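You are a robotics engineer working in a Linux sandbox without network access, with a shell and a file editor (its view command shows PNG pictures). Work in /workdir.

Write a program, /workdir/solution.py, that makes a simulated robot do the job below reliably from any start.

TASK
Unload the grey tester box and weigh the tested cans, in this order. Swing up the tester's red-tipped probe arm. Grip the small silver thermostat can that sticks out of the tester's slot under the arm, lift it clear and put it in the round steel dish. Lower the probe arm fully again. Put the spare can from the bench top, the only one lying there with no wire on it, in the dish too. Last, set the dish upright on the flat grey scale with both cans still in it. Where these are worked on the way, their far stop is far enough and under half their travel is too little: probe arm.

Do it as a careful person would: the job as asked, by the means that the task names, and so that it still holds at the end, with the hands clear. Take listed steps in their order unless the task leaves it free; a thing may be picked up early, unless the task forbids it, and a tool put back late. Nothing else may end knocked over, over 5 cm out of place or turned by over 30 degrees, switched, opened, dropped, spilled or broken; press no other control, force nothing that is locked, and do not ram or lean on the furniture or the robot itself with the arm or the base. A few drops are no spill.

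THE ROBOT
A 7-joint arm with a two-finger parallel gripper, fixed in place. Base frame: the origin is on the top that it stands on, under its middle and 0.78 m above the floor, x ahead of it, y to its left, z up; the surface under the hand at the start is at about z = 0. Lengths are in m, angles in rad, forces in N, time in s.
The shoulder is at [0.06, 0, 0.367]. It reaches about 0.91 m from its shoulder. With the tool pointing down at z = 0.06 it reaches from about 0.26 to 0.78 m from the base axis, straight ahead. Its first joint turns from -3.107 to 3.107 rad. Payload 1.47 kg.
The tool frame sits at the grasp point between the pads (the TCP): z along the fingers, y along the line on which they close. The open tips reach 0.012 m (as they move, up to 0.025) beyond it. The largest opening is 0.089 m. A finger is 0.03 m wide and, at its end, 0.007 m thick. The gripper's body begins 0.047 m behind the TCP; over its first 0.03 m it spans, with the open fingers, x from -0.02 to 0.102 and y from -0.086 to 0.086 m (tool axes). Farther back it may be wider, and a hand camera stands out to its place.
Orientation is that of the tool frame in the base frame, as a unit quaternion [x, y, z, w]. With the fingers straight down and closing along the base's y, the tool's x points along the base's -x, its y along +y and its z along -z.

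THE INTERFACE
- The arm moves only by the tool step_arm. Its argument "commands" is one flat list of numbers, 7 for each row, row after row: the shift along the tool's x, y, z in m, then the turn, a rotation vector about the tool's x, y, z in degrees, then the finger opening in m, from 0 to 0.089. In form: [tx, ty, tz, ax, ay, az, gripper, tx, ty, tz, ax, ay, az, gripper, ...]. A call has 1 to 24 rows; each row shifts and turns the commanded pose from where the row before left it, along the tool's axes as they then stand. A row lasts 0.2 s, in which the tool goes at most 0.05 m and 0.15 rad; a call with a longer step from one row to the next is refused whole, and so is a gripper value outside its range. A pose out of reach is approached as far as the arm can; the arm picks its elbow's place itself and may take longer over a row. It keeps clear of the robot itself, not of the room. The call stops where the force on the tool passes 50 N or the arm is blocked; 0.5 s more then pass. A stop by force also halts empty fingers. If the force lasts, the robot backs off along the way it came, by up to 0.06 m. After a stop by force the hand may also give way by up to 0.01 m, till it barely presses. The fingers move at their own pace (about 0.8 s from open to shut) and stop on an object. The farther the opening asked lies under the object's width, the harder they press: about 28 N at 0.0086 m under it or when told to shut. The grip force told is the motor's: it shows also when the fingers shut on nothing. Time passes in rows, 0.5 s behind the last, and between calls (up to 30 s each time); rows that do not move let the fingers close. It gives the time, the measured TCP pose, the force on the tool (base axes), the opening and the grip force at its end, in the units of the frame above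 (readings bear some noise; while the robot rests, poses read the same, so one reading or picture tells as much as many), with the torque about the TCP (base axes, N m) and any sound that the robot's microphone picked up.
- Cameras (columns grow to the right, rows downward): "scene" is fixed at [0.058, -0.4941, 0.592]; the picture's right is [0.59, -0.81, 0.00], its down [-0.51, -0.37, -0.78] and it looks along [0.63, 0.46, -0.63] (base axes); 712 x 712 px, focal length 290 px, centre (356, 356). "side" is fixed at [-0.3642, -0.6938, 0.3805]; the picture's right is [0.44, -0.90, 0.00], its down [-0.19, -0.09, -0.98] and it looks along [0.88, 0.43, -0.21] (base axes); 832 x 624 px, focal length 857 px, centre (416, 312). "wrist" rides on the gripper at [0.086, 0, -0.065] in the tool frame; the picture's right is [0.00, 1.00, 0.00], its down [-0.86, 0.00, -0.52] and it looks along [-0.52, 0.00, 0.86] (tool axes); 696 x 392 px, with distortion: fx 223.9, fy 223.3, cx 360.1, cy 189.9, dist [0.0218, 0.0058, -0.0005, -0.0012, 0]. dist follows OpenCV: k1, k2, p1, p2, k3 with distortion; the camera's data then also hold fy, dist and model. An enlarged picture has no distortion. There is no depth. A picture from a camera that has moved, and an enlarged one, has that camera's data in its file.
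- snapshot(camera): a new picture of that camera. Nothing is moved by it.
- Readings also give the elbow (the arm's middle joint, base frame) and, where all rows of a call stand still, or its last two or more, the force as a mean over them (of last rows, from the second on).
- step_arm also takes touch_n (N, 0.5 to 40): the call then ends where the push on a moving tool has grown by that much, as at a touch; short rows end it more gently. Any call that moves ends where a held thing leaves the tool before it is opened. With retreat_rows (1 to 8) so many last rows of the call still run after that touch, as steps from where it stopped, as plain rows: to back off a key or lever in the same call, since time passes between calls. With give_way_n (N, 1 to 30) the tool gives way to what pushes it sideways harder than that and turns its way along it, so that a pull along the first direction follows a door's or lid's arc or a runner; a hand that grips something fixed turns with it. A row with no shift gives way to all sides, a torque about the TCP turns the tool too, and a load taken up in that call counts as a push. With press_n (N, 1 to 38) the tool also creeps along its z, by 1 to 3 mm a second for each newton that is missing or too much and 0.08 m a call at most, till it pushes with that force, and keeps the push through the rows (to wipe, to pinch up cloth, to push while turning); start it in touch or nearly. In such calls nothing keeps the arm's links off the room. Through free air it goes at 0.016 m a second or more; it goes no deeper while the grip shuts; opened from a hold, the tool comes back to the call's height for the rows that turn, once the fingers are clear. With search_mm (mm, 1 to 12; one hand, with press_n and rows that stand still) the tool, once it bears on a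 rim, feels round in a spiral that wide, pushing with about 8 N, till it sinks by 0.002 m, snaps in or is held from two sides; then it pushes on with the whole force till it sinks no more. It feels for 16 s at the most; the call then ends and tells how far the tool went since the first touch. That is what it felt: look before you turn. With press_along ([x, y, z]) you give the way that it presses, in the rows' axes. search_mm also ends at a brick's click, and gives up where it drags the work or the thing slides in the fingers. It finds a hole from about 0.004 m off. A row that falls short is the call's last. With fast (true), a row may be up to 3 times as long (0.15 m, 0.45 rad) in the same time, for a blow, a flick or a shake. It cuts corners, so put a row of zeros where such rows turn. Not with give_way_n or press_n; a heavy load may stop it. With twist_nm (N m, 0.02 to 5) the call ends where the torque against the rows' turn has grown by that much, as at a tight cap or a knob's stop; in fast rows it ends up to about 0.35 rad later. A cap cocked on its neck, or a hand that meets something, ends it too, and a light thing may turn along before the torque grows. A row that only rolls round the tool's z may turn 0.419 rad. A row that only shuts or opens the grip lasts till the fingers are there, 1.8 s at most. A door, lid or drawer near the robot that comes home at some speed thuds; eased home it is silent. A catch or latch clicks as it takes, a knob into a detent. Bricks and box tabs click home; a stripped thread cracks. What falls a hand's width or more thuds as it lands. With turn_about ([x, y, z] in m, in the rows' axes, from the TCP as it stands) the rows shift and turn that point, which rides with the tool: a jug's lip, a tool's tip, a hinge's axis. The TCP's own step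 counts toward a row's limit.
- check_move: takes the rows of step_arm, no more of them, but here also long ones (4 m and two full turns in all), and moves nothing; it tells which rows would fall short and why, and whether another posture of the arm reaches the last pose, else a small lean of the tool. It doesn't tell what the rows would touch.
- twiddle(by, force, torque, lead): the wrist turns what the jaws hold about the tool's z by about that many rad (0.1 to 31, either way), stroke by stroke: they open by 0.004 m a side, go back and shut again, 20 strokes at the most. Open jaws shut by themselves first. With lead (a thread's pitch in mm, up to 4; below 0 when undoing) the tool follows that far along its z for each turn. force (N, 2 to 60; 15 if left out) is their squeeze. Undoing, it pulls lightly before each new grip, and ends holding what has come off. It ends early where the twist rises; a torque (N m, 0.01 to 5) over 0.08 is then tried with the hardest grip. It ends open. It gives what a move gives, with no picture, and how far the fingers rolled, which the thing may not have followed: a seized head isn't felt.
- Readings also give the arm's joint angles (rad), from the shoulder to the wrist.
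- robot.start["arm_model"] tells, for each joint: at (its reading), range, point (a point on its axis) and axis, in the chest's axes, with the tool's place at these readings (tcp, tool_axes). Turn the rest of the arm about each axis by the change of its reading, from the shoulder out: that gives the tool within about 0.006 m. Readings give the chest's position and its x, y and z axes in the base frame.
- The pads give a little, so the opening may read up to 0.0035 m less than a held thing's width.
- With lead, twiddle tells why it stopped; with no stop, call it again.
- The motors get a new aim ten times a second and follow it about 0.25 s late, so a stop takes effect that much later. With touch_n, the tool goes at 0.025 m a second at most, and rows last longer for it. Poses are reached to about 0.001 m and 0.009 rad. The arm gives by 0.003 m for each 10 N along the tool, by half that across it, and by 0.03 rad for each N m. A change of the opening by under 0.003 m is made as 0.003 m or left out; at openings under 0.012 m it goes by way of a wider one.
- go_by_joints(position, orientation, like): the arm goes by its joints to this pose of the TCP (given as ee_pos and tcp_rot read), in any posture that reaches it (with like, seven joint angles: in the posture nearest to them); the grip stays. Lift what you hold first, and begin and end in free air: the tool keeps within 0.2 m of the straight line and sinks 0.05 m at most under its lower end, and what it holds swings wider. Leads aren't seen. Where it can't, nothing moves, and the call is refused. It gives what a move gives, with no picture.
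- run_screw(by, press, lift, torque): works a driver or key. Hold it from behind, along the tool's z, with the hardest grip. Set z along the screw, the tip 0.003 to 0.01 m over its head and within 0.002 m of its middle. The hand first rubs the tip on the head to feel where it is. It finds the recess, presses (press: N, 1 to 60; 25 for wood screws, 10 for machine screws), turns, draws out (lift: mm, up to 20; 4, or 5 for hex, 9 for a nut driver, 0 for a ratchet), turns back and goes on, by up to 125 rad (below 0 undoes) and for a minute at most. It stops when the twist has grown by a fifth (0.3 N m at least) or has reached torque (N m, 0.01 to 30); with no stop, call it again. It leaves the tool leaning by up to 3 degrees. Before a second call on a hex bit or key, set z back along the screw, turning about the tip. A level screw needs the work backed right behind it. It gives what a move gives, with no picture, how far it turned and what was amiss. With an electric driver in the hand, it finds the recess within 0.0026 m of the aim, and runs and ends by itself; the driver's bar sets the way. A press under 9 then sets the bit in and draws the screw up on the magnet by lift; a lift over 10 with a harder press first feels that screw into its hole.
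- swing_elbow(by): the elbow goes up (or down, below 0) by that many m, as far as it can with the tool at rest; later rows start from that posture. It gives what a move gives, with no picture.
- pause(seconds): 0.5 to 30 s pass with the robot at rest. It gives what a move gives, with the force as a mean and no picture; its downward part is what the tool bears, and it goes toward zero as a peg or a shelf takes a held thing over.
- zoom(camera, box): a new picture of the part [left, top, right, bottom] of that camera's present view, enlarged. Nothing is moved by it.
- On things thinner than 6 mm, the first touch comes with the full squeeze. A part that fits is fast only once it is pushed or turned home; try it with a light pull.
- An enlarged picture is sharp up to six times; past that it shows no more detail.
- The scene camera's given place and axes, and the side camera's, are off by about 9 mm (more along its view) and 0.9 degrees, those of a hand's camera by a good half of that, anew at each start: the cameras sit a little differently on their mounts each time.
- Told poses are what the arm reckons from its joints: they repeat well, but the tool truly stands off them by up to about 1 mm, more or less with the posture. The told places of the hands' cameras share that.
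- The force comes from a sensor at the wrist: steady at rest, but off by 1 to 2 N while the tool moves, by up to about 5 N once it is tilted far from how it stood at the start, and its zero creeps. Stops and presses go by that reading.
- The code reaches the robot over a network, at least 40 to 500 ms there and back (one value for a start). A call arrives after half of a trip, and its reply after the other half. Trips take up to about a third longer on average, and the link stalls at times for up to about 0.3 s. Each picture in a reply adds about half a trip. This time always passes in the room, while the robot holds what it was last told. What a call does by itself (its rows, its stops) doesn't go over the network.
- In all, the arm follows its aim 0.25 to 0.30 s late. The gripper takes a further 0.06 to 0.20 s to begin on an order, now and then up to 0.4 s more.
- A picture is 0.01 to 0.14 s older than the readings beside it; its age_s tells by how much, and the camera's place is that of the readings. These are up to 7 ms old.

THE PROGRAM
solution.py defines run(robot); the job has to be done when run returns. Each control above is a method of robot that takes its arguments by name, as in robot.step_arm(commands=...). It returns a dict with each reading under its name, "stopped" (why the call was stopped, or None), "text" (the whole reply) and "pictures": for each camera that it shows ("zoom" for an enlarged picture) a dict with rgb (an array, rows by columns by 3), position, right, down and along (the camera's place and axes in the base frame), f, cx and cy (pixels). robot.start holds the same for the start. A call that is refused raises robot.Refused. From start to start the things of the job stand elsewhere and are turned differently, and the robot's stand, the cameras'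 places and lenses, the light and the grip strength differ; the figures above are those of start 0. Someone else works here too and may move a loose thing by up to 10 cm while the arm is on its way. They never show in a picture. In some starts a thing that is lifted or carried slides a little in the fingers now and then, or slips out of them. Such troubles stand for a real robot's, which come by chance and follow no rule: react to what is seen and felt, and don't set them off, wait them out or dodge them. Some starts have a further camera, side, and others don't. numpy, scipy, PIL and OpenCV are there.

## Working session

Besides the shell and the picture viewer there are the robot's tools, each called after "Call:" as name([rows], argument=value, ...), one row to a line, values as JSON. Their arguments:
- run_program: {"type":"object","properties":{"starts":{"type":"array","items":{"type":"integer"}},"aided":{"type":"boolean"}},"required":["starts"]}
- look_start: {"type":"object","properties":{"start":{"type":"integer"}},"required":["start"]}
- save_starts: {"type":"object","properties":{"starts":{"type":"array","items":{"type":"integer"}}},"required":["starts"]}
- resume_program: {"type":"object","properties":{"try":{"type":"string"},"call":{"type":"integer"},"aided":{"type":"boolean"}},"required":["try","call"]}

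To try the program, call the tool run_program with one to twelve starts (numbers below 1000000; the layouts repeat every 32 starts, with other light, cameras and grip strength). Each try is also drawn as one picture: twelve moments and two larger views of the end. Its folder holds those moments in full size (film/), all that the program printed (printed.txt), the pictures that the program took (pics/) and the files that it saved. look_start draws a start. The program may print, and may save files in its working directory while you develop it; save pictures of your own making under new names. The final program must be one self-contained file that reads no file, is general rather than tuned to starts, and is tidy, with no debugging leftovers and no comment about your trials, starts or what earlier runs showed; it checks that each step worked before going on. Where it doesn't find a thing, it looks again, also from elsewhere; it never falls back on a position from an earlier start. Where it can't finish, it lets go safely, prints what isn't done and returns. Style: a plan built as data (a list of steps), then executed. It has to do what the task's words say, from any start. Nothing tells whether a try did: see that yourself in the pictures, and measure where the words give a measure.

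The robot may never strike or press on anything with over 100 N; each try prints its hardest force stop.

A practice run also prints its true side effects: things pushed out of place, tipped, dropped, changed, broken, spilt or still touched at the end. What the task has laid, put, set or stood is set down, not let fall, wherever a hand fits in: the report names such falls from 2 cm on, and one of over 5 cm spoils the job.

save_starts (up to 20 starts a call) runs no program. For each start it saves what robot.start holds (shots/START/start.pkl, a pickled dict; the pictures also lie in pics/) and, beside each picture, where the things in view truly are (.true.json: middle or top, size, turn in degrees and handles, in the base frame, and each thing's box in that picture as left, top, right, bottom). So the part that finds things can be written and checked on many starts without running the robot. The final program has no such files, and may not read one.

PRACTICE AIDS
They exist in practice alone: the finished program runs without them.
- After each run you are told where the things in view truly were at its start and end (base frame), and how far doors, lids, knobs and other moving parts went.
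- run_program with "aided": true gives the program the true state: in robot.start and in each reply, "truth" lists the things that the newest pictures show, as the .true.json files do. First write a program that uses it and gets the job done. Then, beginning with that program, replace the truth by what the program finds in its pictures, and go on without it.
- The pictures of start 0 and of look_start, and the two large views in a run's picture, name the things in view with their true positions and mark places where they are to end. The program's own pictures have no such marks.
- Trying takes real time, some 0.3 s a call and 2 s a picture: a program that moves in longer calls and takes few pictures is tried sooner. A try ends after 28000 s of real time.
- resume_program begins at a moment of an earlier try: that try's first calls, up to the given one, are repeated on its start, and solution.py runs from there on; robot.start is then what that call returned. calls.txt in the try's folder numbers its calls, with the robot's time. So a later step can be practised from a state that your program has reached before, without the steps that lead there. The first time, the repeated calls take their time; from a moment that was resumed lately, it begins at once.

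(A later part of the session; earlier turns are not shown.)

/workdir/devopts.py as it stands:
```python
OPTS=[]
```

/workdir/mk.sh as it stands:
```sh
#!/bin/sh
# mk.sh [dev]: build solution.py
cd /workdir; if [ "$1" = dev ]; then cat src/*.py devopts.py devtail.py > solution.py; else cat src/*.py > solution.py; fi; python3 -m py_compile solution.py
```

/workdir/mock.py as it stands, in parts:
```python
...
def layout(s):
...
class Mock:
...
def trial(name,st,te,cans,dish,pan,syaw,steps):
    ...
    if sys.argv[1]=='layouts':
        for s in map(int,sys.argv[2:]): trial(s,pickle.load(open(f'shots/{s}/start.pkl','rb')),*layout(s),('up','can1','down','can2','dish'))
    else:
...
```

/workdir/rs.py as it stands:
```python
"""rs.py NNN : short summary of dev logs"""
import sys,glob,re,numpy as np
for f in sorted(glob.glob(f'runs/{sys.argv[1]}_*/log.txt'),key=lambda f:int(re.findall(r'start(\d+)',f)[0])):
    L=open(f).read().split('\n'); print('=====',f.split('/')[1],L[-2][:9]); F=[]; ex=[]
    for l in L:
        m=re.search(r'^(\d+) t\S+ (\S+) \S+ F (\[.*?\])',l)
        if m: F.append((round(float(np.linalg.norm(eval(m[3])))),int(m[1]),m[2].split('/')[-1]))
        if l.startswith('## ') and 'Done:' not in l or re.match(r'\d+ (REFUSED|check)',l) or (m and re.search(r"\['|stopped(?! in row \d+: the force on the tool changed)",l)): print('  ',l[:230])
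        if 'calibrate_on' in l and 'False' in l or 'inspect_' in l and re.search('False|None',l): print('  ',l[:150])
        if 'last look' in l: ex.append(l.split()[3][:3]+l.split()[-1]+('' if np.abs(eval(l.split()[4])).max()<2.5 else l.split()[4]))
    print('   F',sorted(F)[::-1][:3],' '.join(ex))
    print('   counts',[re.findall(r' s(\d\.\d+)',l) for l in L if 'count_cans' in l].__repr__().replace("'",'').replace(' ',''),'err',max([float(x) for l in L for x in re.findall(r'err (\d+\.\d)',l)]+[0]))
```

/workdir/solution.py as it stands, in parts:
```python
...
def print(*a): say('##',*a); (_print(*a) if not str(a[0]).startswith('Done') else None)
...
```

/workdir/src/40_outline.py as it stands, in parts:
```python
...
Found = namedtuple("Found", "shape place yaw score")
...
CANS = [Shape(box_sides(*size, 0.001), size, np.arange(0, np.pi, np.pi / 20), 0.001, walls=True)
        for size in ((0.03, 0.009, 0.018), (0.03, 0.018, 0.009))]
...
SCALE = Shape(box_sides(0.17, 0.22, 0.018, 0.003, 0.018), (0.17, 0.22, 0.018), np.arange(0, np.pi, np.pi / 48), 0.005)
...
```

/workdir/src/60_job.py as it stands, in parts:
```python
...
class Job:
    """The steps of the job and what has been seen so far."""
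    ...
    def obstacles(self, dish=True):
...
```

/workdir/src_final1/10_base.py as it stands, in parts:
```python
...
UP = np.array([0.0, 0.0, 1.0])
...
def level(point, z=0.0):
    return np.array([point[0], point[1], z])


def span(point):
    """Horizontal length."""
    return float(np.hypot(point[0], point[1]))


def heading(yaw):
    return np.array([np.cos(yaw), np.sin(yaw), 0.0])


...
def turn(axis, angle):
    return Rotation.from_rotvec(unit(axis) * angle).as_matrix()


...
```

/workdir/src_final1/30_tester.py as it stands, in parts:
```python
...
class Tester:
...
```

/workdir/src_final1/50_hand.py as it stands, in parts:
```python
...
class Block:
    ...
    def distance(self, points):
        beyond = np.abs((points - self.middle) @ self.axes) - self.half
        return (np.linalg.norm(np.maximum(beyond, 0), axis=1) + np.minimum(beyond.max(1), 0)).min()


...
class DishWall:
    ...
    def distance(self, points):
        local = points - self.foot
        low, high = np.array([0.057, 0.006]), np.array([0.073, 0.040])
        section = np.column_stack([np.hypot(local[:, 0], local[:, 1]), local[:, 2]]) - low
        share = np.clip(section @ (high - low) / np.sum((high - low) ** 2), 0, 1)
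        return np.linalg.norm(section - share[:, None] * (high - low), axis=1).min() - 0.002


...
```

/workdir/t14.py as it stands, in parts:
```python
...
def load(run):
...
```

```bash
cd /workdir && cat runs/034_start*/printed.txt; python3 rs.py 034 | cut -c1-220 | head -60; grep -h "scale_is_below\|> survey" runs/034_*/log.txt; diff -r src src_final1 | head -120
```

```text
===== 034_start0 cpu 104.2
   F [(6, 154, 'swing_probe'), (4, 115, 'put_can'), (4, 114, 'put_can')] pic0.9 pic1.05 sca0.93
   counts [[],[],[0.73],[0.71],[0.99,0.73],[0.99,0.75],[0.97,0.64]] err 1.5
===== 034_start24 cpu 89.40
   F [(18, 75, 'swing_probe'), (8, 118, 'put_can'), (8, 117, 'put_can')] pic0.93 pic1.02 sca1.01
   counts [[],[],[0.84],[0.79],[0.95,0.82],[0.95,0.82],[0.91,0.65]] err 1.0
===== 034_start25 cpu 98.11
   F [(7, 257, 'weigh_dish'), (7, 117, 'put_can'), (5, 158, 'swing_probe')] pic0.93 pic1.06 sca0.84
   counts [[],[],[0.80],[0.84],[0.87,0.82],[0.86,0.80],[0.92,0.71]] err 2.9
===== 034_start30 cpu 104.2
   F [(13, 123, 'put_can'), (13, 122, 'put_can'), (12, 121, 'put_can')] pic0.91 pic1.08 sca0.84
   counts [[],[],[0.91],[0.89],[0.95,0.89],[0.93,0.89],[0.89,0.73]] err 2.7
  > survey [579.3,-601.4,0.0] 135 h0.018 s1.01 [492.4,-428.5,0.0] 0 h0.042 s0.74
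  > last look scale_is_below [0.4,0.7,0.0] 0.93
  > survey [34.1,-685.6,0.0] 90 h0.018 s0.97 [48.1,-478.7,0.0] 0 h0.042 s0.80
  > last look scale_is_below [0.1,0.5,0.0] 1.01
  > survey [580.7,-599.3,0.0] 135 h0.018 s1.01 [295.1,-322.2,0.0] 0 h0.042 s0.86
  > last look scale_is_below [-0.3,1.5,0.0] 0.84
  > survey [665.7,566.3,0.0] 45 h0.018 s0.99 [415.0,463.9,0.0] 0 h0.042 s0.84
  > last look scale_is_below [0.8,0.1,0.0] 0.84
diff -r src/40_outline.py src_final1/40_outline.py
133,145d132
< def visible_part(view, thing, bodies):
<     """The thing with only those edges that are in the picture and behind none of these sets of points."""
<     clear = np.ones(view.rgb.shape[:2], np.float32)
<     for points in bodies:
<         cv2.fillConvexPoly(clear, cv2.convexHull(view.project(points).astype(np.int32)), 0)
<     shape = thing.shape
<     ends = thing.place + shape.strokes @ turn(UP, thing.yaw).T
<     free = (view.sample(ends, clear) * view.shows(ends)).min(1) > 0.5
<     if free.mean() < 0.15:
<         return thing
<     return thing._replace(shape=Shape([shape.strokes[free]], shape.size, shape.yaws, shape.step))
< 
< 
diff -r src/60_job.py src_final1/60_job.py
21c21
< BENCH_MIDDLE, BENCH_HALF = (-0.2, -0.2, 0.0), 0.62  # where to search, in the tester frame
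---
> BENCH = (np.array([0.5, 0.0, 0.0]), 0.75)  # where to search: middle and half width
143,145c143,146
<         for side in sides:
<             with suppress(OutOfReach):
<                 views.append(self.look(self.tester.at((side, back, 0)), height, 1.0))
---
>         for target in (self.tester.at((side, back, 0)) for side in sides):
>             if abs(bearing(target)) < 1.4:
>                 with suppress(OutOfReach):
>                     views.append(self.look(target, height, 1.0))
180,182c181,182
<     def guesses(self, views, shapes, tops=(), count=2):
<         """Likely places of a thing on the bench or on these tops (middle, half width), best first."""
<         levels = [(self.tester.at(BENCH_MIDDLE), BENCH_HALF), *tops]
---
>     def guesses(self, views, shapes, levels=(BENCH,), count=2):
>         """Likely places of a thing anywhere in these views, best first."""
188,190c188,193
<         tops = [(self.tester.at((0.045, -0.045, SLOT[2])), 0.1), (self.scale.place + SCALE.height * UP, 0.14)]
<         cans = self.guesses(views, CANS, tops, 12) if dropped else self.guesses(views, CANS[:1], count=12)
<         cans = [can for can in cans if can.score > 0.55 and abs(self.foot_under(can.place)[2] - can.place[2]) < 0.002]
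---
>         levels = [BENCH]
>         if dropped:
>             levels.append((self.tester.at((0.045, -0.045, SLOT[2])), 0.1))
>             levels += [(self.scale.place + SCALE.height * UP, 0.14)] if self.scale else []
>         cans = [can for can in self.guesses(views, CANS if dropped else CANS[:1], levels, 12)
>                 if can.score > 0.55 and abs(self.foot_under(can.place)[2] - can.place[2]) < 0.002]
267,268c270,271
<     def find_large(self, name, shape, known, inspect, views):
<         """Inspect the place where a thing was, then those that these views and fresh ones suggest, until it is seen."""
---
>     def find_large(self, name, shape, known, inspect):
>         """Inspect the place where a thing was, then those that wider searches suggest, until it is seen."""
272,274c275,276
<             yield from self.guesses(views, [shape])[:3]
<             for fresh in self.searches(known and known.place):
<                 yield from self.guesses(fresh, [shape])[:3]
---
>             for views in self.searches(known and known.place):
>                 yield from self.guesses(views, [shape])[:3]
282,283c284,285
<     def find_dish(self, views=()):
<         self.find_large("dish", DISH, self.dish, self.inspect_dish, views)
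---
>     def find_dish(self):
>         self.find_large("dish", DISH, self.dish, self.inspect_dish)
285,286c287,288
<     def find_scale(self, views=()):
<         self.find_large("scale", SCALE, self.scale, self.inspect_scale, views)
---
>     def find_scale(self):
>         self.find_large("scale", SCALE, self.scale, self.inspect_scale)
310,313c312
<         view, (place, axes) = self.enlarge((0, 0), self.frame), self.hand.pose()
<         skin = hand_skin(self.hand.width())
<         in_the_way = [place + points @ axes.T for points in (self.hand.load, skin[skin[:, 2] > -0.03])]
<         if refine([view], visible_part(view, self.scale, in_the_way)).score > 0.7:
---
>         if refine([self.enlarge((0, 0), self.frame)], self.scale).score > 0.38:
330,336c329,332
<         for radius, yaw in ((0.68, 0.1), (0.7, -0.55), (0.8, 0.4), (0.7, 1.0), (0.7, -1.1), (0.4, 0.0),
<                             (0.7, 1.6), (0.7, -1.7), (0.7, -2.3)):
<             with suppress(OutOfReach):
<                 rough = spot_tester(self.look(radius * heading(yaw), 0.62, 1.2))
<                 if rough and self.calibrate_on(rough):
<                     return
<             self.tester = None
---
>         for radius, yaw in ((0.68, 0.1), (0.7, -0.55), (0.8, 0.4), (0.6, 0.9), (0.6, -1.1), (0.4, 0.0)):
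>             rough = spot_tester(self.look(radius * heading(yaw), 0.62, 1.2))
>             if rough and self.calibrate_on(rough):
>                 return
355c351
<         """Find the scale and the dish, and note where the spare can lies."""
---
>         """Note where the dish, the scale and the spare can are."""
357,358c353,354
<         self.find_scale(views)
<         self.find_dish(views)
---
>         self.scale = next(iter(self.guesses(views, [SCALE])), None)
>         self.dish = next(iter(self.guesses(views, [DISH])), None)
```

View /workdir/runs/034_start24/film.png

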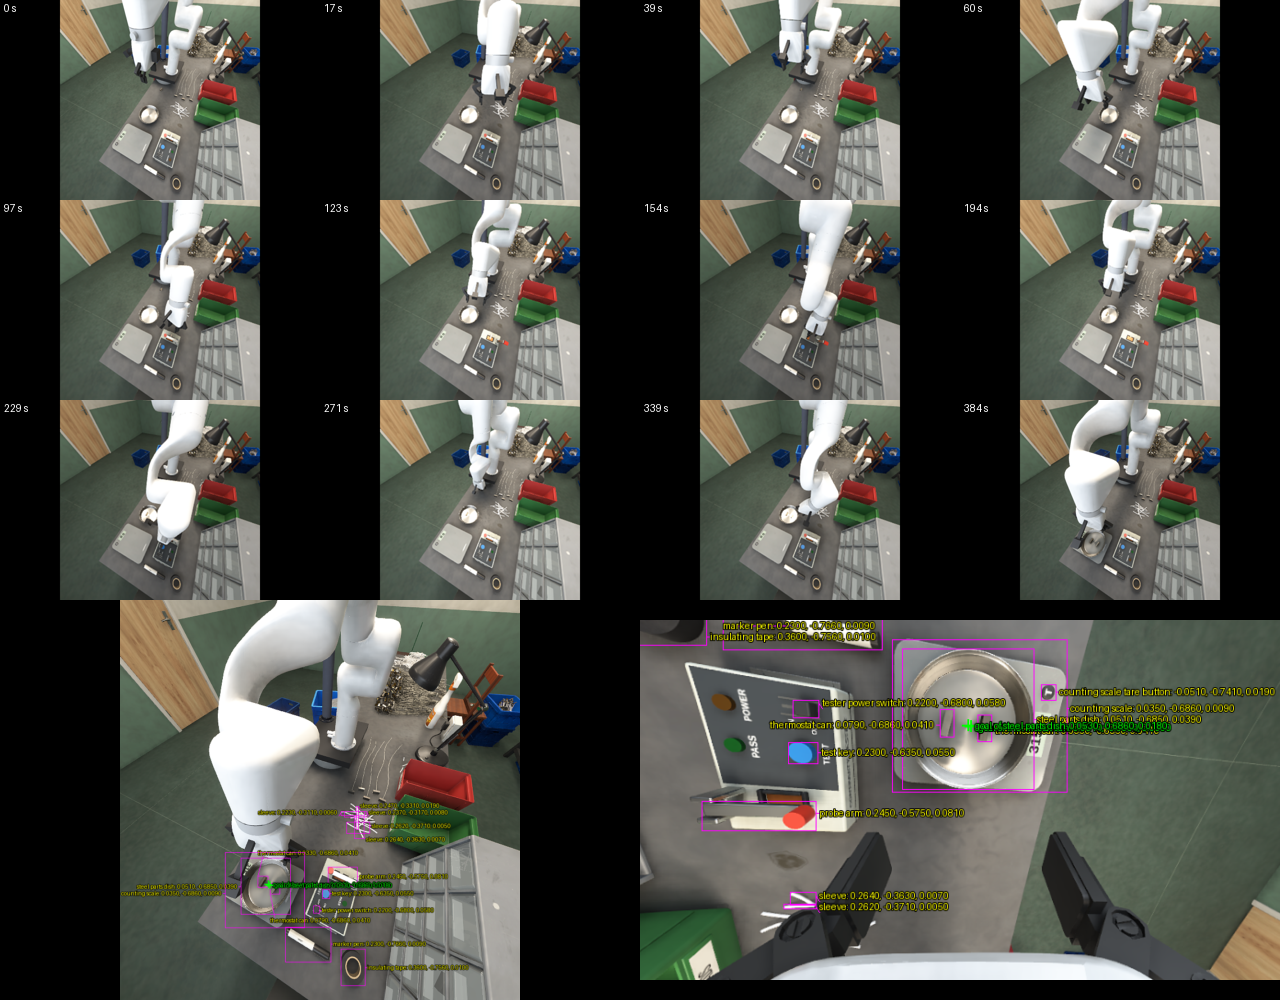

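```bash
cd /workdir && cat > t16.py <<'EOF'
from mock import *
for i in range(int(sys.argv[1]),int(sys.argv[2])):
    g=np.random.default_rng(i); s=[24,24,30,25,int(g.integers(32)),int(g.integers(32))][i%6]
    te,c,dish,pan,sy=layout(s); st=pickle.load(open(f'shots/{s}/start.pkl','rb'))
    a=0 if i%6<4 else g.choice([-np.pi/2,np.pi/4,-np.pi/4])-te.yaw
    R=turn(UP,a); te=Tester(*(R@te.origin)[:2],te.yaw+a); c=[x._replace(place=R@x.place,yaw=x.yaw+a) for x in c]; dish=R@dish; pan=R@pan; sy+=a
    j=Job(Mock(st)); j.tester=te; j.scale=Found(SCALE,level(pan)-0.018*heading(sy+np.pi/2),sy,1)
    def room(p,z): return min(b.distance(level(p,z)[None]) for b in j.obstacles(False))
    while True:
        d=dish+g.uniform(.04,.1)*heading(g.uniform(0,7)); p=c[1].place+g.uniform(.04,.1)*heading(g.uniform(0,7))
        if room(d,.01)>.085 and room(d,.08)>.1 and room(p,.01)>.035 and room(p,.08)>.04 and span(d-p)>.11 and span(d)>.27: break
    c[1]=Found(CANS[0],p,g.uniform(0,3.14),1); trial(f'{i}/{s} yaw{np.degrees(te.yaw):.0f}',st,te,c,d,pan,sy,('up','can1','down','can2','dish'))
EOF
export OMP_NUM_THREADS=1 OPENBLAS_NUM_THREADS=1; (timeout 560 python3 t16.py 0 21 > v/m1.txt 2>&1 &  timeout 560 python3 t16.py 21 42 > v/m2.txt 2>&1; wait); cat v/m1.txt v/m2.txt | sed 's/ [0-9]*s\b//g'
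```

```text
0/24 yaw-90 te0.65 d[0.1, -0.46] c[0.06, -0.21]164 p0.69 | up | can1(30) z111 | down | can2(15) z73 | dish z85
1/24 yaw-90 te0.65 d[0.06, -0.42] c[0.05, -0.24]50 p0.69 | up | can1(30) z111 | down | can2(0) z65 | dish z50
2/30 yaw45 te0.77 d[0.46, 0.43] c[0.23, 0.1]131 p0.87 | up | can1(30) z111 | down | can2(15) z82 | dish z50
3/25 yaw-45 te0.77 d[0.34, -0.36] c[0.27, -0.11]78 p0.84 | up | can1(30) z111 | down | can2(0) z65 | dish z50
4/23 yaw-45 te0.65 d[0.33, -0.37] c[0.24, -0.25]177 p0.76 | up | can1(30) z111 | down | can2(0) z65 | dish z50
5/25 yaw-90 te0.77 d[-0.05, -0.37] c[0.0, -0.24]73 p0.84 | up | can1(30) z111 | down | can2(0) z65 | dish z50
6/24 yaw-90 te0.65 d[0.09, -0.46] c[0.12, -0.18]176 p0.69 | up | can1(30) z111 | down | can2(15) z63 | dish z85
7/24 yaw-90 te0.65 d[-0.02, -0.49] c[-0.0, -0.28]92 p0.69 | up | can1(30) z111 | down | can2(0) z65 | dish z50
8/30 yaw45 te0.77 d[0.35, 0.47] c[0.3, 0.18]86 p0.87 | up | can1(30) z111 | down | can2(0) z69 | dish z50
9/25 yaw-45 te0.77 d[0.27, -0.38] c[0.24, -0.24]165 p0.84 | up | can1(30) z111 | down | can2(0) z65 | dish z50
10/24 yaw-90 te0.65 d[-0.02, -0.42] c[0.07, -0.25]149 p0.69 | up | can1(30) z111 | down | can2(0) z65 | dish z50
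11/4 yaw-45 te0.83 d[0.49, -0.42] c[0.29, -0.27]13 p0.85 | up | can1(30) z111 | down | can2(0) z67 | dish z50
12/24 yaw-90 te0.65 d[-0.01, -0.47] c[-0.04, -0.2]167 p0.69 | up | can1(30) z111 | down | can2(0) z71 | dish z50
13/24 yaw-90 te0.65 d[0.12, -0.43] c[0.06, -0.25]179 p0.69 | up | can1(30) z111 | down | can2(0) z65 | dish z85
14/30 yaw45 te0.77 d[0.43, 0.4] c[0.23, 0.05]99 p0.87 | up | can1(30) z111 | down | can2(0) z77 | dish z50
15/25 yaw-45 te0.77 d[0.36, -0.4] c[0.14, -0.22]169 p0.84 | up | can1(30) z111 | down | can2(0) z72 | dish z50
16/17 yaw-45 te0.65 d[0.27, -0.3] c[0.33, -0.13]157 p0.67 | up | can1(30) z111 | down | can2(0) z65 | dish z50
17/27 yaw-90 te0.63 d[-0.13, -0.44] c[-0.01, -0.32]77 p0.68 | up | can1(30) z112 | down | can2(0) z65 | dish z50
18/24 yaw-90 te0.65 d[0.02, -0.44] c[0.11, -0.18]160 p0.69 | up | can1(30) z111 | down | can2(15) z64 | dish z50
19/24 yaw-90 te0.65 d[0.07, -0.52] c[0.07, -0.24]97 p0.69 | up | can1(30) z111 | down | can2(0) z72 | dish z50
20/30 yaw45 te0.77 d[0.46, 0.51] c[0.19, 0.16]13 p0.87 | up | can1(30) z111 | down | can2(15) z81 | dish z50
21/25 yaw-45 te0.77 d[0.31, -0.4] c[0.2, -0.2]176 p0.84 | up | can1(30) z111 | down | can2(0) z65 | dish z50
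22/24 yaw45 te0.65 d[0.27, 0.34] c[0.19, 0.17]170 p0.69 | up | can1(30) z111 | down | can2(15) z64 | dish z50
23/22 yaw45 te0.65 d[0.23, 0.28] c[0.08, 0.37]75 p0.76 | up | can1(30) z111 | down | can2(0) z65 | dish z50
24/24 yaw-90 te0.65 d[-0.0, -0.45] c[0.02, -0.24]79 p0.69 | up | can1(30) z111 | down | can2(0) z65 | dish z50
25/24 yaw-90 te0.65 d[0.05, -0.44] c[0.09, -0.19]35 p0.69 | up | can1(30) z111 | down | can2(15) z74 | dish z50
26/30 yaw45 te0.77 d[0.46, 0.49] c[0.32, 0.09]99 p0.87 | up | can1(30) z111 | down | can2(0) z73 | dish z50
27/25 yaw-45 te0.77 d[0.33, -0.28] c[0.27, -0.14]142 p0.84 | up | can1(30) z111 | down | can2(0) z65 | dish z50
28/21 yaw-90 te0.69 d[0.02, -0.49] c[0.18, -0.33]173 p0.78 | up | can1(30) z111 | down | can2(0) z65 | dish z50
29/1 yaw45 te0.69 d[0.2, 0.33] c[0.42, 0.27]71 p0.74 | up | can1(30) z111 | down | can2(0) z65 | dish z50
30/24 yaw-90 te0.65 d[0.1, -0.44] c[0.08, -0.24]156 p0.69 | up | can1(30) z111 | down | can2(0) z65 | dish z85
31/24 yaw-90 te0.65 d[0.11, -0.47] c[0.12, -0.19]93 p0.69 | up | can1(30) z111 | down | can2(15) z72 | dish z85
32/30 yaw45 te0.77 d[0.35, 0.5] c[0.26, 0.08]175 p0.87 | up | can1(30) z111 | down | can2(15) z76 | dish z50
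33/25 yaw-45 te0.77 d[0.37, -0.32] c[0.18, -0.2]65 p0.84 | up | can1(30) z111 | down | can2(0) z65 | dish z50
34/2 yaw-90 te0.67 d[0.03, -0.54] c[0.07, -0.21]164 p0.72 | up | can1(30) z111 | down | can2(15) z77 | dish z85
35/10 yaw-45 te0.65 d[0.4, -0.33] c[0.27, -0.13]0 p0.76 | up | can1(30) z111 | down | can2(0) z70 | dish z50
36/24 yaw-90 te0.65 d[0.11, -0.48] c[0.03, -0.25]92 p0.69 | up | can1(30) z111 | down | can2(0) z70 | dish z50
37/24 yaw-90 te0.65 d[0.12, -0.44] c[-0.03, -0.21]113 p0.69 | up | can1(30) z111 | down | can2(0) z65 | dish z85
38/30 yaw45 te0.77 d[0.43, 0.41] c[0.33, 0.15]7 p0.87 | up | can1(30) z111 | down | can2(0) z68 | dish z50
39/25 yaw-45 te0.77 d[0.34, -0.27] c[0.18, -0.2]142 p0.84 | up | can1(30) z111 | down | can2(0) z65 | dish z50
40/17 yaw-90 te0.65 d[0.08, -0.41] c[0.16, -0.26]86 p0.67 | up | can1(30) z111 | down | can2(0) z65 | dish z50
41/30 yaw-45 te0.77 d[0.5, -0.44] c[0.07, -0.2]92 p0.87 | up | can1(30) z111 | down | can2(15) z81 | dish z50
```

```bash
cd /workdir && ./mk.sh && cp solution.py solution_final2.py && rm -rf src_final2 && cp -r src src_final2 && md5sum solution.py && wc -l solution.py && awk 'length>120' solution.py && grep -n "truth\|open(\|pickle" solution.py
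python3 - <<'EOF'
import os,random
tried={int(d.split('start')[1]) for d in os.listdir('runs') if 'start' in d}
random.seed(5)
L=[24,30,5,6,11,16,2,8,13,25,20,4]
print([n for n in (random.randrange(100,30000)*32+l for l in L) if n not in tried])
EOF
```

```text
d4ae301ca7af6e8d329e15dcb561becd  solution.py
1319 solution.py
[656376, 271070, 780997, 379142, 837003, 727184, 885570, 779016, 686893, 559001, 33620, 884356]
```

Call:
run_program(starts=[656376,271070,780997,379142,837003,727184,885570,779016,686893,559001,33620,884356])

```text
start 656376: the program ran to its end; ended at 360 s after 277 calls; force stops 0; side effects: none; picture: runs/035_start656376/film.png
truly, at the start (base frame, m): probe arm middle [0.245, -0.575, 0.081], turned to -3.0 degrees (shut -3.0, open 100.0); thermostat can middle [0.255, -0.565, 0.06], turned -90.0 degrees; steel parts dish middle [0.048, -0.479, 0.021], turned -123.0 degrees; thermostat can middle [0.026, -0.189, 0.009], turned -98.0 degrees; counting scale pan top [0.053, -0.686, 0.018], turned -90.0 degrees
truly, at the end (base frame, m): probe arm middle [0.245, -0.575, 0.081], turned to -3.0 degrees (shut -3.0, open 100.0); thermostat can middle [0.038, -0.688, 0.041], turned -90.0 degrees; steel parts dish middle [0.054, -0.688, 0.039], turned -123.0 degrees; thermostat can middle [0.083, -0.688, 0.041], turned -99.0 degrees; counting scale pan top [0.053, -0.686, 0.018], turned -90.0 degrees; counting scale middle [0.035, -0.686, 0.009], turned -90.0 degrees; tester power switch middle [0.22, -0.68, 0.058], slid to 0.0 (shut 0.0, open 0.018); test key middle [0.23, -0.635, 0.055], slid to -0.0 (shut 0.0, open 0.004); counting scale tare button middle [-0.051, -0.741, 0.019], slid to -0.0 (shut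 0.0, open 0.002); marker pen middle [0.23, -0.766, 0.009], turned 0.0 degrees; sleeve middle [0.262, -0.371, 0.005], turned 178.0 degrees; sleeve middle [0.264, -0.363, 0.007], turned -54.0 degrees; insulating tape middle [0.36, -0.756, 0.01], turned -90.0 degrees; sleeve middle [0.247, -0.331, 0.019], turned -73.0 degrees; sleeve middle [0.237, -0.317, 0.008], turned -167.0 degrees; sleeve middle [0.223, -0.311, 0.006], turned 14.0 degrees
truly, parts that move: probe arm turns from -3 (shut) to 100 (open) degrees: -3 at the start, -3 to 100 on the way, -3 at the end; top left small parts cabinet drawer slides from 0 (shut) to 125 (open) mm: 0 at the start, 0 to 0 on the way, 0 at the end; top second small parts cabinet drawer slides from 0 (shut) to 125 (open) mm: 0 at the start, 0 to 0 on the way, 0 at the end; second left small parts cabinet drawer slides from 0 (shut) to 125 (open) mm: 0 at the start, 0 to 0 on the way, 0 at the end; second second small parts cabinet drawer slides from 0 (shut) to 125 (open) mm: 0 at the start, 0 to 0 on the way, 0 at the end; top third small parts cabinet drawer slides from 0 (shut) to 125 (open) mm: 0 at the start, 0 to 0 on the way, 0 at the end; third left small parts cabinet drawer slides from 0 (shut) to 125 (open) mm: 0 at the start, 0 to 0 on the way, 0 at the end; second third small parts cabinet drawer slides from 0 (shut) to 125 (open) mm: 0 at the start, 0 to 0 on the way, 0 at the end
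Done: find the tester
Done: look over the bench
Done: swing up the probe arm
Done: put the tester's can in the dish
Done: lower the probe arm
Done: put the spare can in the dish
Done: set the dish on the scale
Done: move the hand clear

start 271070: the program ran to its end; ended at 418 s after 278 calls; force stops 0; side effects: none; picture: runs/035_start271070/film.png
truly, at the start (base frame, m): probe arm middle [0.375, 0.651, 0.081], turned to -3.0 degrees (shut -3.0, open 100.0); thermostat can middle [0.361, 0.65, 0.06], turned 45.0 degrees; steel parts dish middle [0.413, 0.462, 0.021], turned 57.0 degrees; thermostat can middle [0.255, 0.136, 0.009], turned 40.0 degrees; counting scale pan top [0.652, 0.578, 0.018], turned 45.0 degrees; thermostat middle [0.158, 0.349, 0.009], turned 137.0 degrees
truly, at the end (base frame, m): probe arm middle [0.375, 0.651, 0.081], turned to -3.0 degrees (shut -3.0, open 100.0); thermostat can middle [0.664, 0.566, 0.041], turned 47.0 degrees; steel parts dish middle [0.651, 0.579, 0.039], turned 58.0 degrees; thermostat can middle [0.631, 0.595, 0.041], turned 42.0 degrees; counting scale pan top [0.652, 0.578, 0.018], turned 45.0 degrees; counting scale middle [0.665, 0.566, 0.009], turned 45.0 degrees; tester power switch middle [0.467, 0.707, 0.058], slid to 0.0 (shut 0.0, open 0.018); test key middle [0.428, 0.682, 0.055], slid to -0.0 (shut 0.0, open 0.004); counting scale tare button middle [0.764, 0.544, 0.019], slid to -0.0 (shut 0.0, open 0.002); marker pen middle [0.584, 0.76, 0.009], turned 135.0 degrees; sleeve middle [0.218, 0.518, 0.005], turned -47.0 degrees; insulating tape middle [0.485, 0.845, 0.01], turned 45.0 degrees; sleeve middle [0.211, 0.514, 0.007], turned 81.0 degrees; sleeve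 middle [0.201, 0.479, 0.019], turned 62.0 degrees; sleeve middle [0.204, 0.448, 0.006], turned 149.0 degrees; sleeve middle [0.198, 0.462, 0.008], turned -32.0 degrees
truly, parts that move: probe arm turns from -3 (shut) to 100 (open) degrees: -3 at the start, -3 to 100 on the way, -3 at the end; test key slides from 0 (shut) to 4 (open) mm: -0 at the start, -0 to -0 on the way, -0 at the end; tester power switch slides from 0 (shut) to 18 (open) mm: 0 at the start, 0 to 0 on the way, 0 at the end; top left small parts cabinet drawer slides from 0 (shut) to 125 (open) mm: 0 at the start, 0 to 0 on the way, 0 at the end; second left small parts cabinet drawer slides from 0 (shut) to 125 (open) mm: 0 at the start, 0 to 0 on the way, 0 at the end; counting scale tare button slides from 0 (shut) to 2 (open) mm: -0 at the start, -0 to -0 on the way, -0 at the end; second second small parts cabinet drawer slides from 0 (shut) to 125 (open) mm: 0 at the start, 0 to 0 on the way, 0 at the end; third second small parts cabinet drawer slides from 0 (shut) to 125 (open) mm: 0 at the start, 0 to 0 on the way, 0 at the end
Done: find the tester
Done: look over the bench
Done: swing up the probe arm
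Done: put the tester's can in the dish
Done: lower the probe arm
Done: put the spare can in the dish
Done: set the dish on the scale
Done: move the hand clear

start 780997: the program ran to its end; ended at 377 s after 261 calls; force stops 0; side effects: none; picture: runs/035_start780997/film.png
truly, at the start (base frame, m): probe arm middle [0.525, 0.195, 0.081], turned to -3.0 degrees (shut -3.0, open 100.0); thermostat can middle [0.506, 0.232, 0.059], turned -162.0 degrees; steel parts dish middle [0.363, -0.014, 0.021], turned 117.0 degrees; thermostat can middle [0.336, 0.114, 0.009], turned 91.0 degrees; counting scale pan top [0.67, -0.051, 0.018], turned 0.0 degrees; top left small parts cabinet drawer middle [0.435, 0.475, 0.248], slid to 0.0 (shut 0.0, open 0.125); top second small parts cabinet drawer middle [0.532, 0.475, 0.248], slid to 0.0 (shut 0.0, open 0.125); second left small parts cabinet drawer middle [0.435, 0.475, 0.175], slid to 0.0 (shut 0.0, open 0.125); second second small parts cabinet drawer middle [0.532, 0.475, 0.175], slid to 0.0 (shut 0.0, open 0.125); top third small parts cabinet drawer middle [0.629, 0.475, 0.248], slid to 0.0 (shut 0.0, open 0.125); third left small parts cabinet drawer middle [0.435, 0.475, 0.102], slid to 0.0 (shut 0.0, open 0.125); second third small parts cabinet drawer middle [0.629, 0.475, 0.175], slid to 0.0 (shut 0.0, open 0.125); third second small parts cabinet drawer middle [0.532, 0.475, 0.102], slid to 0.0 (shut 0.0, open 0.125); top right small parts cabinet drawer middle [0.726, 0.475, 0.248], slid to 0.0 (shut 0.0, open 0.125); bottom left small parts cabinet drawer middle [0.435, 0.475, 0.029], slid to 0.0 (shut 0.0, open 0.125); third third small parts cabinet drawer middle [0.629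, 0.475, 0.102], slid to 0.0 (shut 0.0, open 0.125)
truly, at the end (base frame, m): probe arm middle [0.525, 0.195, 0.081], turned to -3.0 degrees (shut -3.0, open 100.0); thermostat can middle [0.67, -0.03, 0.041], turned -163.0 degrees; steel parts dish middle [0.67, -0.049, 0.039], turned 117.0 degrees; thermostat can middle [0.67, -0.066, 0.041], turned 91.0 degrees; counting scale pan top [0.67, -0.051, 0.018], turned 0.0 degrees; counting scale middle [0.67, -0.069, 0.009], turned 0.0 degrees; tester power switch middle [0.63, 0.17, 0.058], slid to 0.0 (shut 0.0, open 0.018); test key middle [0.585, 0.18, 0.055], slid to -0.0 (shut 0.0, open 0.004); counting scale tare button middle [0.725, -0.155, 0.019], slid to -0.0 (shut 0.0, open 0.002); marker pen middle [0.75, 0.126, 0.009], turned 90.0 degrees; insulating tape middle [0.74, 0.256, 0.01], turned 0.0 degrees; sleeve middle [0.321, 0.212, 0.005], turned -92.0 degrees; sleeve middle [0.313, 0.214, 0.007], turned 37.0 degrees; sleeve middle [0.281, 0.197, 0.019], turned 17.0 degrees; sleeve middle [0.267, 0.187, 0.008], turned -77.0 degrees; sleeve middle [0.261, 0.173, 0.006], turned 104.0 degrees
truly, parts that move: probe arm turns from -3 (shut) to 100 (open) degrees: -3 at the start, -3 to 100 on the way, -3 at the end; top left small parts cabinet drawer slides from 0 (shut) to 125 (open) mm: 0 at the start, 0 to 0 on the way, 0 at the end; top second small parts cabinet drawer slides from 0 (shut) to 125 (open) mm: 0 at the start, 0 to 0 on the way, 0 at the end; second left small parts cabinet drawer slides from 0 (shut) to 125 (open) mm: 0 at the start, 0 to 0 on the way, 0 at the end; second second small parts cabinet drawer slides from 0 (shut) to 125 (open) mm: 0 at the start, 0 to 0 on the way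, 0 at the end; top third small parts cabinet drawer slides from 0 (shut) to 125 (open) mm: 0 at the start, 0 to 0 on the way, 0 at the end; third left small parts cabinet drawer slides from 0 (shut) to 125 (open) mm: 0 at the start, 0 to 0 on the way, 0 at the end; second third small parts cabinet drawer slides from 0 (shut) to 125 (open) mm: 0 at the start, 0 to 0 on the way, 0 at the end
Done: find the tester
Done: look over the bench
Done: swing up the probe arm
Done: put the tester's can in the dish
Done: lower the probe arm
Done: put the spare can in the dish
Done: set the dish on the scale
Done: move the hand clear

start 379142: the program ran to its end; ended at 456 s after 271 calls; force stops 0; side effects: none; picture: runs/035_start379142/film.png
truly, at the start (base frame, m): probe arm middle [0.625, 0.195, 0.081], turned to -3.0 degrees (shut -3.0, open 100.0); thermostat can middle [0.615, 0.205, 0.06], turned 0.0 degrees; steel parts dish middle [0.495, -0.051, 0.021], turned -12.0 degrees; thermostat can middle [0.24, 0.046, 0.009], turned -61.0 degrees; counting scale pan top [0.729, 0.003, 0.018], turned 0.0 degrees; thermostat middle [0.259, 0.135, 0.009], turned 92.0 degrees; thermostat middle [0.226, 0.173, 0.009], turned 97.0 degrees; lead wire middle [0.025, 0.129, 0.002]; lead wire middle [-0.007, 0.159, 0.002]; lead wire middle [0.033, 0.195, 0.002]; thermostat middle [0.266, 0.209, 0.009], turned 91.0 degrees; thermostat middle [0.214, 0.243, 0.009], turned 99.0 degrees; sleeve middle [0.361, 0.173, 0.006], turned 104.0 degrees; sleeve middle [0.339, 0.197, 0.002], turned 62.0 degrees; thermostat middle [0.249, 0.277, 0.009], turned 82.0 degrees; lead wire middle [-0.019, 0.232, 0.002]
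truly, at the end (base frame, m): probe arm middle [0.625, 0.195, 0.081], turned to -3.0 degrees (shut -3.0, open 100.0); thermostat can middle [0.725, 0.018, 0.041], turned 0.0 degrees; steel parts dish middle [0.729, 0.0, 0.039], turned -12.0 degrees; thermostat can middle [0.724, -0.018, 0.041], turned -61.0 degrees; counting scale pan top [0.729, 0.003, 0.018], turned 0.0 degrees; counting scale middle [0.729, -0.015, 0.009], turned 0.0 degrees; test key middle [0.685, 0.18, 0.055], slid to -0.0 (shut 0.0, open 0.004); tester power switch middle [0.73, 0.17, 0.058], slid to 0.0 (shut 0.0, open 0.018); counting scale tare button middle [0.784, -0.101, 0.019], slid to -0.0 (shut 0.0, open 0.002); marker pen middle [0.809, 0.18, 0.009], turned 90.0 degrees; sleeve middle [0.421, 0.212, 0.005], turned -92.0 degrees; sleeve middle [0.413, 0.214, 0.007], turned 37.0 degrees; insulating tape middle [0.799, 0.31, 0.01], turned 0.0 degrees; sleeve middle [0.381, 0.197, 0.019], turned 17.0 degrees; sleeve middle [0.367, 0.187, 0.008], turned -77.0 degrees; sleeve middle [0.361, 0.173, 0.006], turned 104.0 degrees
truly, parts that move: probe arm turns from -3 (shut) to 100 (open) degrees: -3 at the start, -3 to 100 on the way, -3 at the end; test key slides from 0 (shut) to 4 (open) mm: -0 at the start, -0 to -0 on the way, -0 at the end; tester power switch slides from 0 (shut) to 18 (open) mm: 0 at the start, 0 to 0 on the way, 0 at the end; top second small parts cabinet drawer slides from 0 (shut) to 125 (open) mm: 0 at the start, 0 to 0 on the way, 0 at the end; top left small parts cabinet drawer slides from 0 (shut) to 125 (open) mm: 0 at the start, 0 to 0 on the way, 0 at the end; top third small parts cabinet drawer slides from 0 (shut) to 125 (open) mm: 0 at the start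, 0 to 0 on the way, 0 at the end; second second small parts cabinet drawer slides from 0 (shut) to 125 (open) mm: 0 at the start, 0 to 0 on the way, 0 at the end; second left small parts cabinet drawer slides from 0 (shut) to 125 (open) mm: 0 at the start, 0 to 0 on the way, 0 at the end
Done: find the tester
Done: look over the bench
Done: swing up the probe arm
Done: put the tester's can in the dish
Done: lower the probe arm
Done: put the spare can in the dish
Done: set the dish on the scale
Done: move the hand clear

start 837003: the program ran to its end; ended at 442 s after 265 calls; force stops 0; side effects: none; picture: runs/035_start837003/film.png
truly, at the start (base frame, m): probe arm middle [0.525, 0.245, 0.081], turned to -3.0 degrees (shut -3.0, open 100.0); thermostat can middle [0.515, 0.255, 0.06], turned 0.0 degrees; steel parts dish middle [0.302, -0.034, 0.021], turned -167.0 degrees; thermostat can middle [0.535, 0.13, 0.009], turned -25.0 degrees; counting scale pan top [0.67, 0.093, 0.018], turned 0.0 degrees; test key middle [0.585, 0.23, 0.055], slid to -0.0 (shut 0.0, open 0.004); tester power switch middle [0.63, 0.22, 0.058], slid to 0.0 (shut 0.0, open 0.018); sleeve middle [0.281, 0.247, 0.019], turned 17.0 degrees; sleeve middle [0.321, 0.262, 0.005], turned -92.0 degrees; sleeve middle [0.261, 0.223, 0.006], turned 104.0 degrees; sleeve middle [0.267, 0.237, 0.008], turned -77.0 degrees; sleeve middle [0.313, 0.264, 0.007], turned 37.0 degrees; counting scale middle [0.67, 0.075, 0.009], turned 0.0 degrees; sleeve middle [0.272, 0.268, 0.011], turned 113.0 degrees; sleeve middle [0.274, 0.273, 0.006], turned -89.0 degrees; sleeve middle [0.257, 0.254, 0.002], turned -111.0 degrees
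truly, at the end (base frame, m): probe arm middle [0.525, 0.245, 0.081], turned to -3.0 degrees (shut -3.0, open 100.0); thermostat can middle [0.693, 0.094, 0.041], turned -62.0 degrees; steel parts dish middle [0.673, 0.093, 0.039], turned -168.0 degrees; thermostat can middle [0.653, 0.095, 0.041], turned 3.0 degrees; counting scale pan top [0.67, 0.093, 0.018], turned 0.0 degrees; tester power switch middle [0.63, 0.22, 0.058], slid to 0.0 (shut 0.0, open 0.018); test key middle [0.585, 0.23, 0.055], slid to -0.0 (shut 0.0, open 0.004); counting scale middle [0.67, 0.075, 0.009], turned 0.0 degrees; counting scale tare button middle [0.725, -0.011, 0.019], slid to -0.0 (shut 0.0, open 0.002); marker pen middle [0.75, 0.27, 0.009], turned 90.0 degrees; thermostat can middle [0.629, 0.482, 0.167], turned -25.0 degrees; sleeve middle [0.321, 0.262, 0.005], turned -92.0 degrees; insulating tape middle [0.74, 0.4, 0.01], turned 0.0 degrees; sleeve middle [0.313, 0.264, 0.007], turned 37.0 degrees; sleeve middle [0.281, 0.247, 0.019], turned 17.0 degrees; sleeve middle [0.301, 0.293, 0.005], turned -94.0 degrees
truly, parts that move: probe arm turns from -3 (shut) to 100 (open) degrees: -3 at the start, -3 to 100 on the way, -3 at the end; test key slides from 0 (shut) to 4 (open) mm: -0 at the start, -0 to -0 on the way, -0 at the end; tester power switch slides from 0 (shut) to 18 (open) mm: 0 at the start, 0 to 0 on the way, 0 at the end; top second small parts cabinet drawer slides from 0 (shut) to 125 (open) mm: 0 at the start, 0 to 0 on the way, 0 at the end; top third small parts cabinet drawer slides from 0 (shut) to 125 (open) mm: 0 at the start, 0 to 0 on the way, 0 at the end; top left small parts cabinet drawer slides from 0 (shut) to 125 (open) mm: 0 at the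 start, 0 to 0 on the way, 0 at the end; counting scale tare button slides from 0 (shut) to 2 (open) mm: -0 at the start, -0 to -0 on the way, -0 at the end; second second small parts cabinet drawer slides from 0 (shut) to 125 (open) mm: 0 at the start, 0 to 0 on the way, 0 at the end
Done: find the tester
Done: look over the bench
Done: swing up the probe arm
Done: put the tester's can in the dish
Done: lower the probe arm
Done: put the spare can in the dish
Done: set the dish on the scale
Done: move the hand clear

start 727184: the program ran to its end; ended at 363 s after 275 calls; force stops 0; side effects: none; picture: runs/035_start727184/film.png
truly, at the start (base frame, m): probe arm middle [0.575, 0.245, 0.081], turned to -3.0 degrees (shut -3.0, open 100.0); thermostat can middle [0.565, 0.255, 0.06], turned 0.0 degrees; steel parts dish middle [0.469, 0.045, 0.021], turned 171.0 degrees; thermostat can middle [0.407, -0.083, 0.009], turned -91.0 degrees; counting scale pan top [0.655, 0.053, 0.018], turned 0.0 degrees; top left small parts cabinet drawer middle [0.485, 0.525, 0.248], slid to 0.0 (shut 0.0, open 0.125); second left small parts cabinet drawer middle [0.485, 0.525, 0.175], slid to 0.0 (shut 0.0, open 0.125); sleeve middle [0.331, 0.247, 0.019], turned 17.0 degrees; sleeve middle [0.327, 0.285, 0.009], turned -29.0 degrees; sleeve middle [0.322, 0.268, 0.011], turned 113.0 degrees; sleeve middle [0.334, 0.293, 0.006], turned -92.0 degrees; sleeve middle [0.351, 0.293, 0.005], turned -94.0 degrees; sleeve middle [0.324, 0.273, 0.006], turned -89.0 degrees; sleeve middle [0.363, 0.264, 0.007], turned 37.0 degrees; sleeve middle [0.371, 0.262, 0.005], turned -92.0 degrees; sleeve middle [0.317, 0.237, 0.008], turned -77.0 degrees
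truly, at the end (base frame, m): probe arm middle [0.575, 0.245, 0.081], turned to -3.0 degrees (shut -3.0, open 100.0); thermostat can middle [0.655, 0.046, 0.041], turned 4.0 degrees; steel parts dish middle [0.653, 0.057, 0.039], turned 175.0 degrees; thermostat can middle [0.652, 0.082, 0.041], turned -88.0 degrees; counting scale pan top [0.655, 0.053, 0.018], turned 0.0 degrees; counting scale middle [0.655, 0.035, 0.009], turned 0.0 degrees; test key middle [0.635, 0.23, 0.055], slid to -0.0 (shut 0.0, open 0.004); tester power switch middle [0.68, 0.22, 0.058], slid to 0.0 (shut 0.0, open 0.018); counting scale tare button middle [0.71, -0.051, 0.019], slid to -0.0 (shut 0.0, open 0.002); marker pen middle [0.735, 0.23, 0.009], turned 90.0 degrees; sleeve middle [0.371, 0.262, 0.005], turned -92.0 degrees; sleeve middle [0.363, 0.264, 0.007], turned 37.0 degrees; sleeve middle [0.331, 0.247, 0.019], turned 17.0 degrees; sleeve middle [0.317, 0.237, 0.008], turned -77.0 degrees; sleeve middle [0.311, 0.223, 0.006], turned 104.0 degrees; insulating tape middle [0.725, 0.36, 0.01], turned 0.0 degrees
truly, parts that move: probe arm turns from -3 (shut) to 100 (open) degrees: -3 at the start, -3 to 100 on the way, -3 at the end; top left small parts cabinet drawer slides from 0 (shut) to 125 (open) mm: 0 at the start, 0 to 0 on the way, 0 at the end; second left small parts cabinet drawer slides from 0 (shut) to 125 (open) mm: 0 at the start, 0 to 0 on the way, 0 at the end; top second small parts cabinet drawer slides from 0 (shut) to 125 (open) mm: 0 at the start, 0 to 0 on the way, 0 at the end; test key slides from 0 (shut) to 4 (open) mm: -0 at the start, -0 to -0 on the way, -0 at the end; tester power switch slides from 0 (shut) to 18 (open) mm: 0 at the start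, 0 to 0 on the way, 0 at the end; top third small parts cabinet drawer slides from 0 (shut) to 125 (open) mm: 0 at the start, 0 to 0 on the way, 0 at the end; counting scale tare button slides from 0 (shut) to 2 (open) mm: -0 at the start, -0 to -0 on the way, -0 at the end
Done: find the tester
Done: look over the bench
Done: swing up the probe arm
Done: put the tester's can in the dish
Done: lower the probe arm
Done: put the spare can in the dish
Done: set the dish on the scale
Done: move the hand clear

start 885570: the program ran to its end; ended at 373 s after 266 calls; force stops 0; side effects: none; picture: runs/035_start885570/film.png
truly, at the start (base frame, m): probe arm middle [0.58, -0.304, 0.081], turned to -3.0 degrees (shut -3.0, open 100.0); thermostat can middle [0.58, -0.29, 0.06], turned -45.0 degrees; steel parts dish middle [0.336, -0.426, 0.021], turned -45.0 degrees; thermostat can middle [0.178, -0.165, 0.009], turned -18.0 degrees; counting scale pan top [0.511, -0.506, 0.018], turned -45.0 degrees; sleeve middle [0.378, -0.133, 0.006], turned 59.0 degrees; sleeve middle [0.409, -0.13, 0.019], turned -28.0 degrees; sleeve middle [0.391, -0.127, 0.008], turned -122.0 degrees; thermostat middle [0.279, -0.087, 0.009], turned 47.0 degrees; sleeve middle [0.448, -0.147, 0.005], turned -137.0 degrees; sleeve middle [0.444, -0.14, 0.007], turned -8.0 degrees; sleeve middle [0.379, -0.1, 0.002], turned 17.0 degrees; sleeve middle [0.397, -0.108, 0.002], turned -156.0 degrees; sleeve middle [0.417, -0.109, 0.011], turned 68.0 degrees; counting scale middle [0.498, -0.519, 0.009], turned -45.0 degrees; sleeve middle [0.422, -0.107, 0.006], turned -134.0 degrees
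truly, at the end (base frame, m): probe arm middle [0.58, -0.304, 0.081], turned to -3.0 degrees (shut -3.0, open 100.0); thermostat can middle [0.525, -0.495, 0.041], turned -45.0 degrees; steel parts dish middle [0.51, -0.507, 0.039], turned -46.0 degrees; thermostat can middle [0.49, -0.528, 0.041], turned -18.0 degrees; counting scale pan top [0.511, -0.506, 0.018], turned -45.0 degrees; counting scale middle [0.498, -0.519, 0.009], turned -45.0 degrees; test key middle [0.612, -0.357, 0.055], slid to -0.0 (shut 0.0, open 0.004); tester power switch middle [0.637, -0.396, 0.058], slid to 0.0 (shut 0.0, open 0.018); counting scale tare button middle [0.476, -0.619, 0.019], slid to -0.0 (shut 0.0, open 0.002); marker pen middle [0.692, -0.437, 0.009], turned 45.0 degrees; sleeve middle [0.448, -0.147, 0.005], turned -137.0 degrees; sleeve middle [0.444, -0.14, 0.007], turned -8.0 degrees; sleeve middle [0.409, -0.13, 0.019], turned -28.0 degrees; insulating tape middle [0.777, -0.338, 0.01], turned -45.0 degrees; sleeve middle [0.391, -0.127, 0.008], turned -122.0 degrees; sleeve middle [0.378, -0.133, 0.006], turned 59.0 degrees
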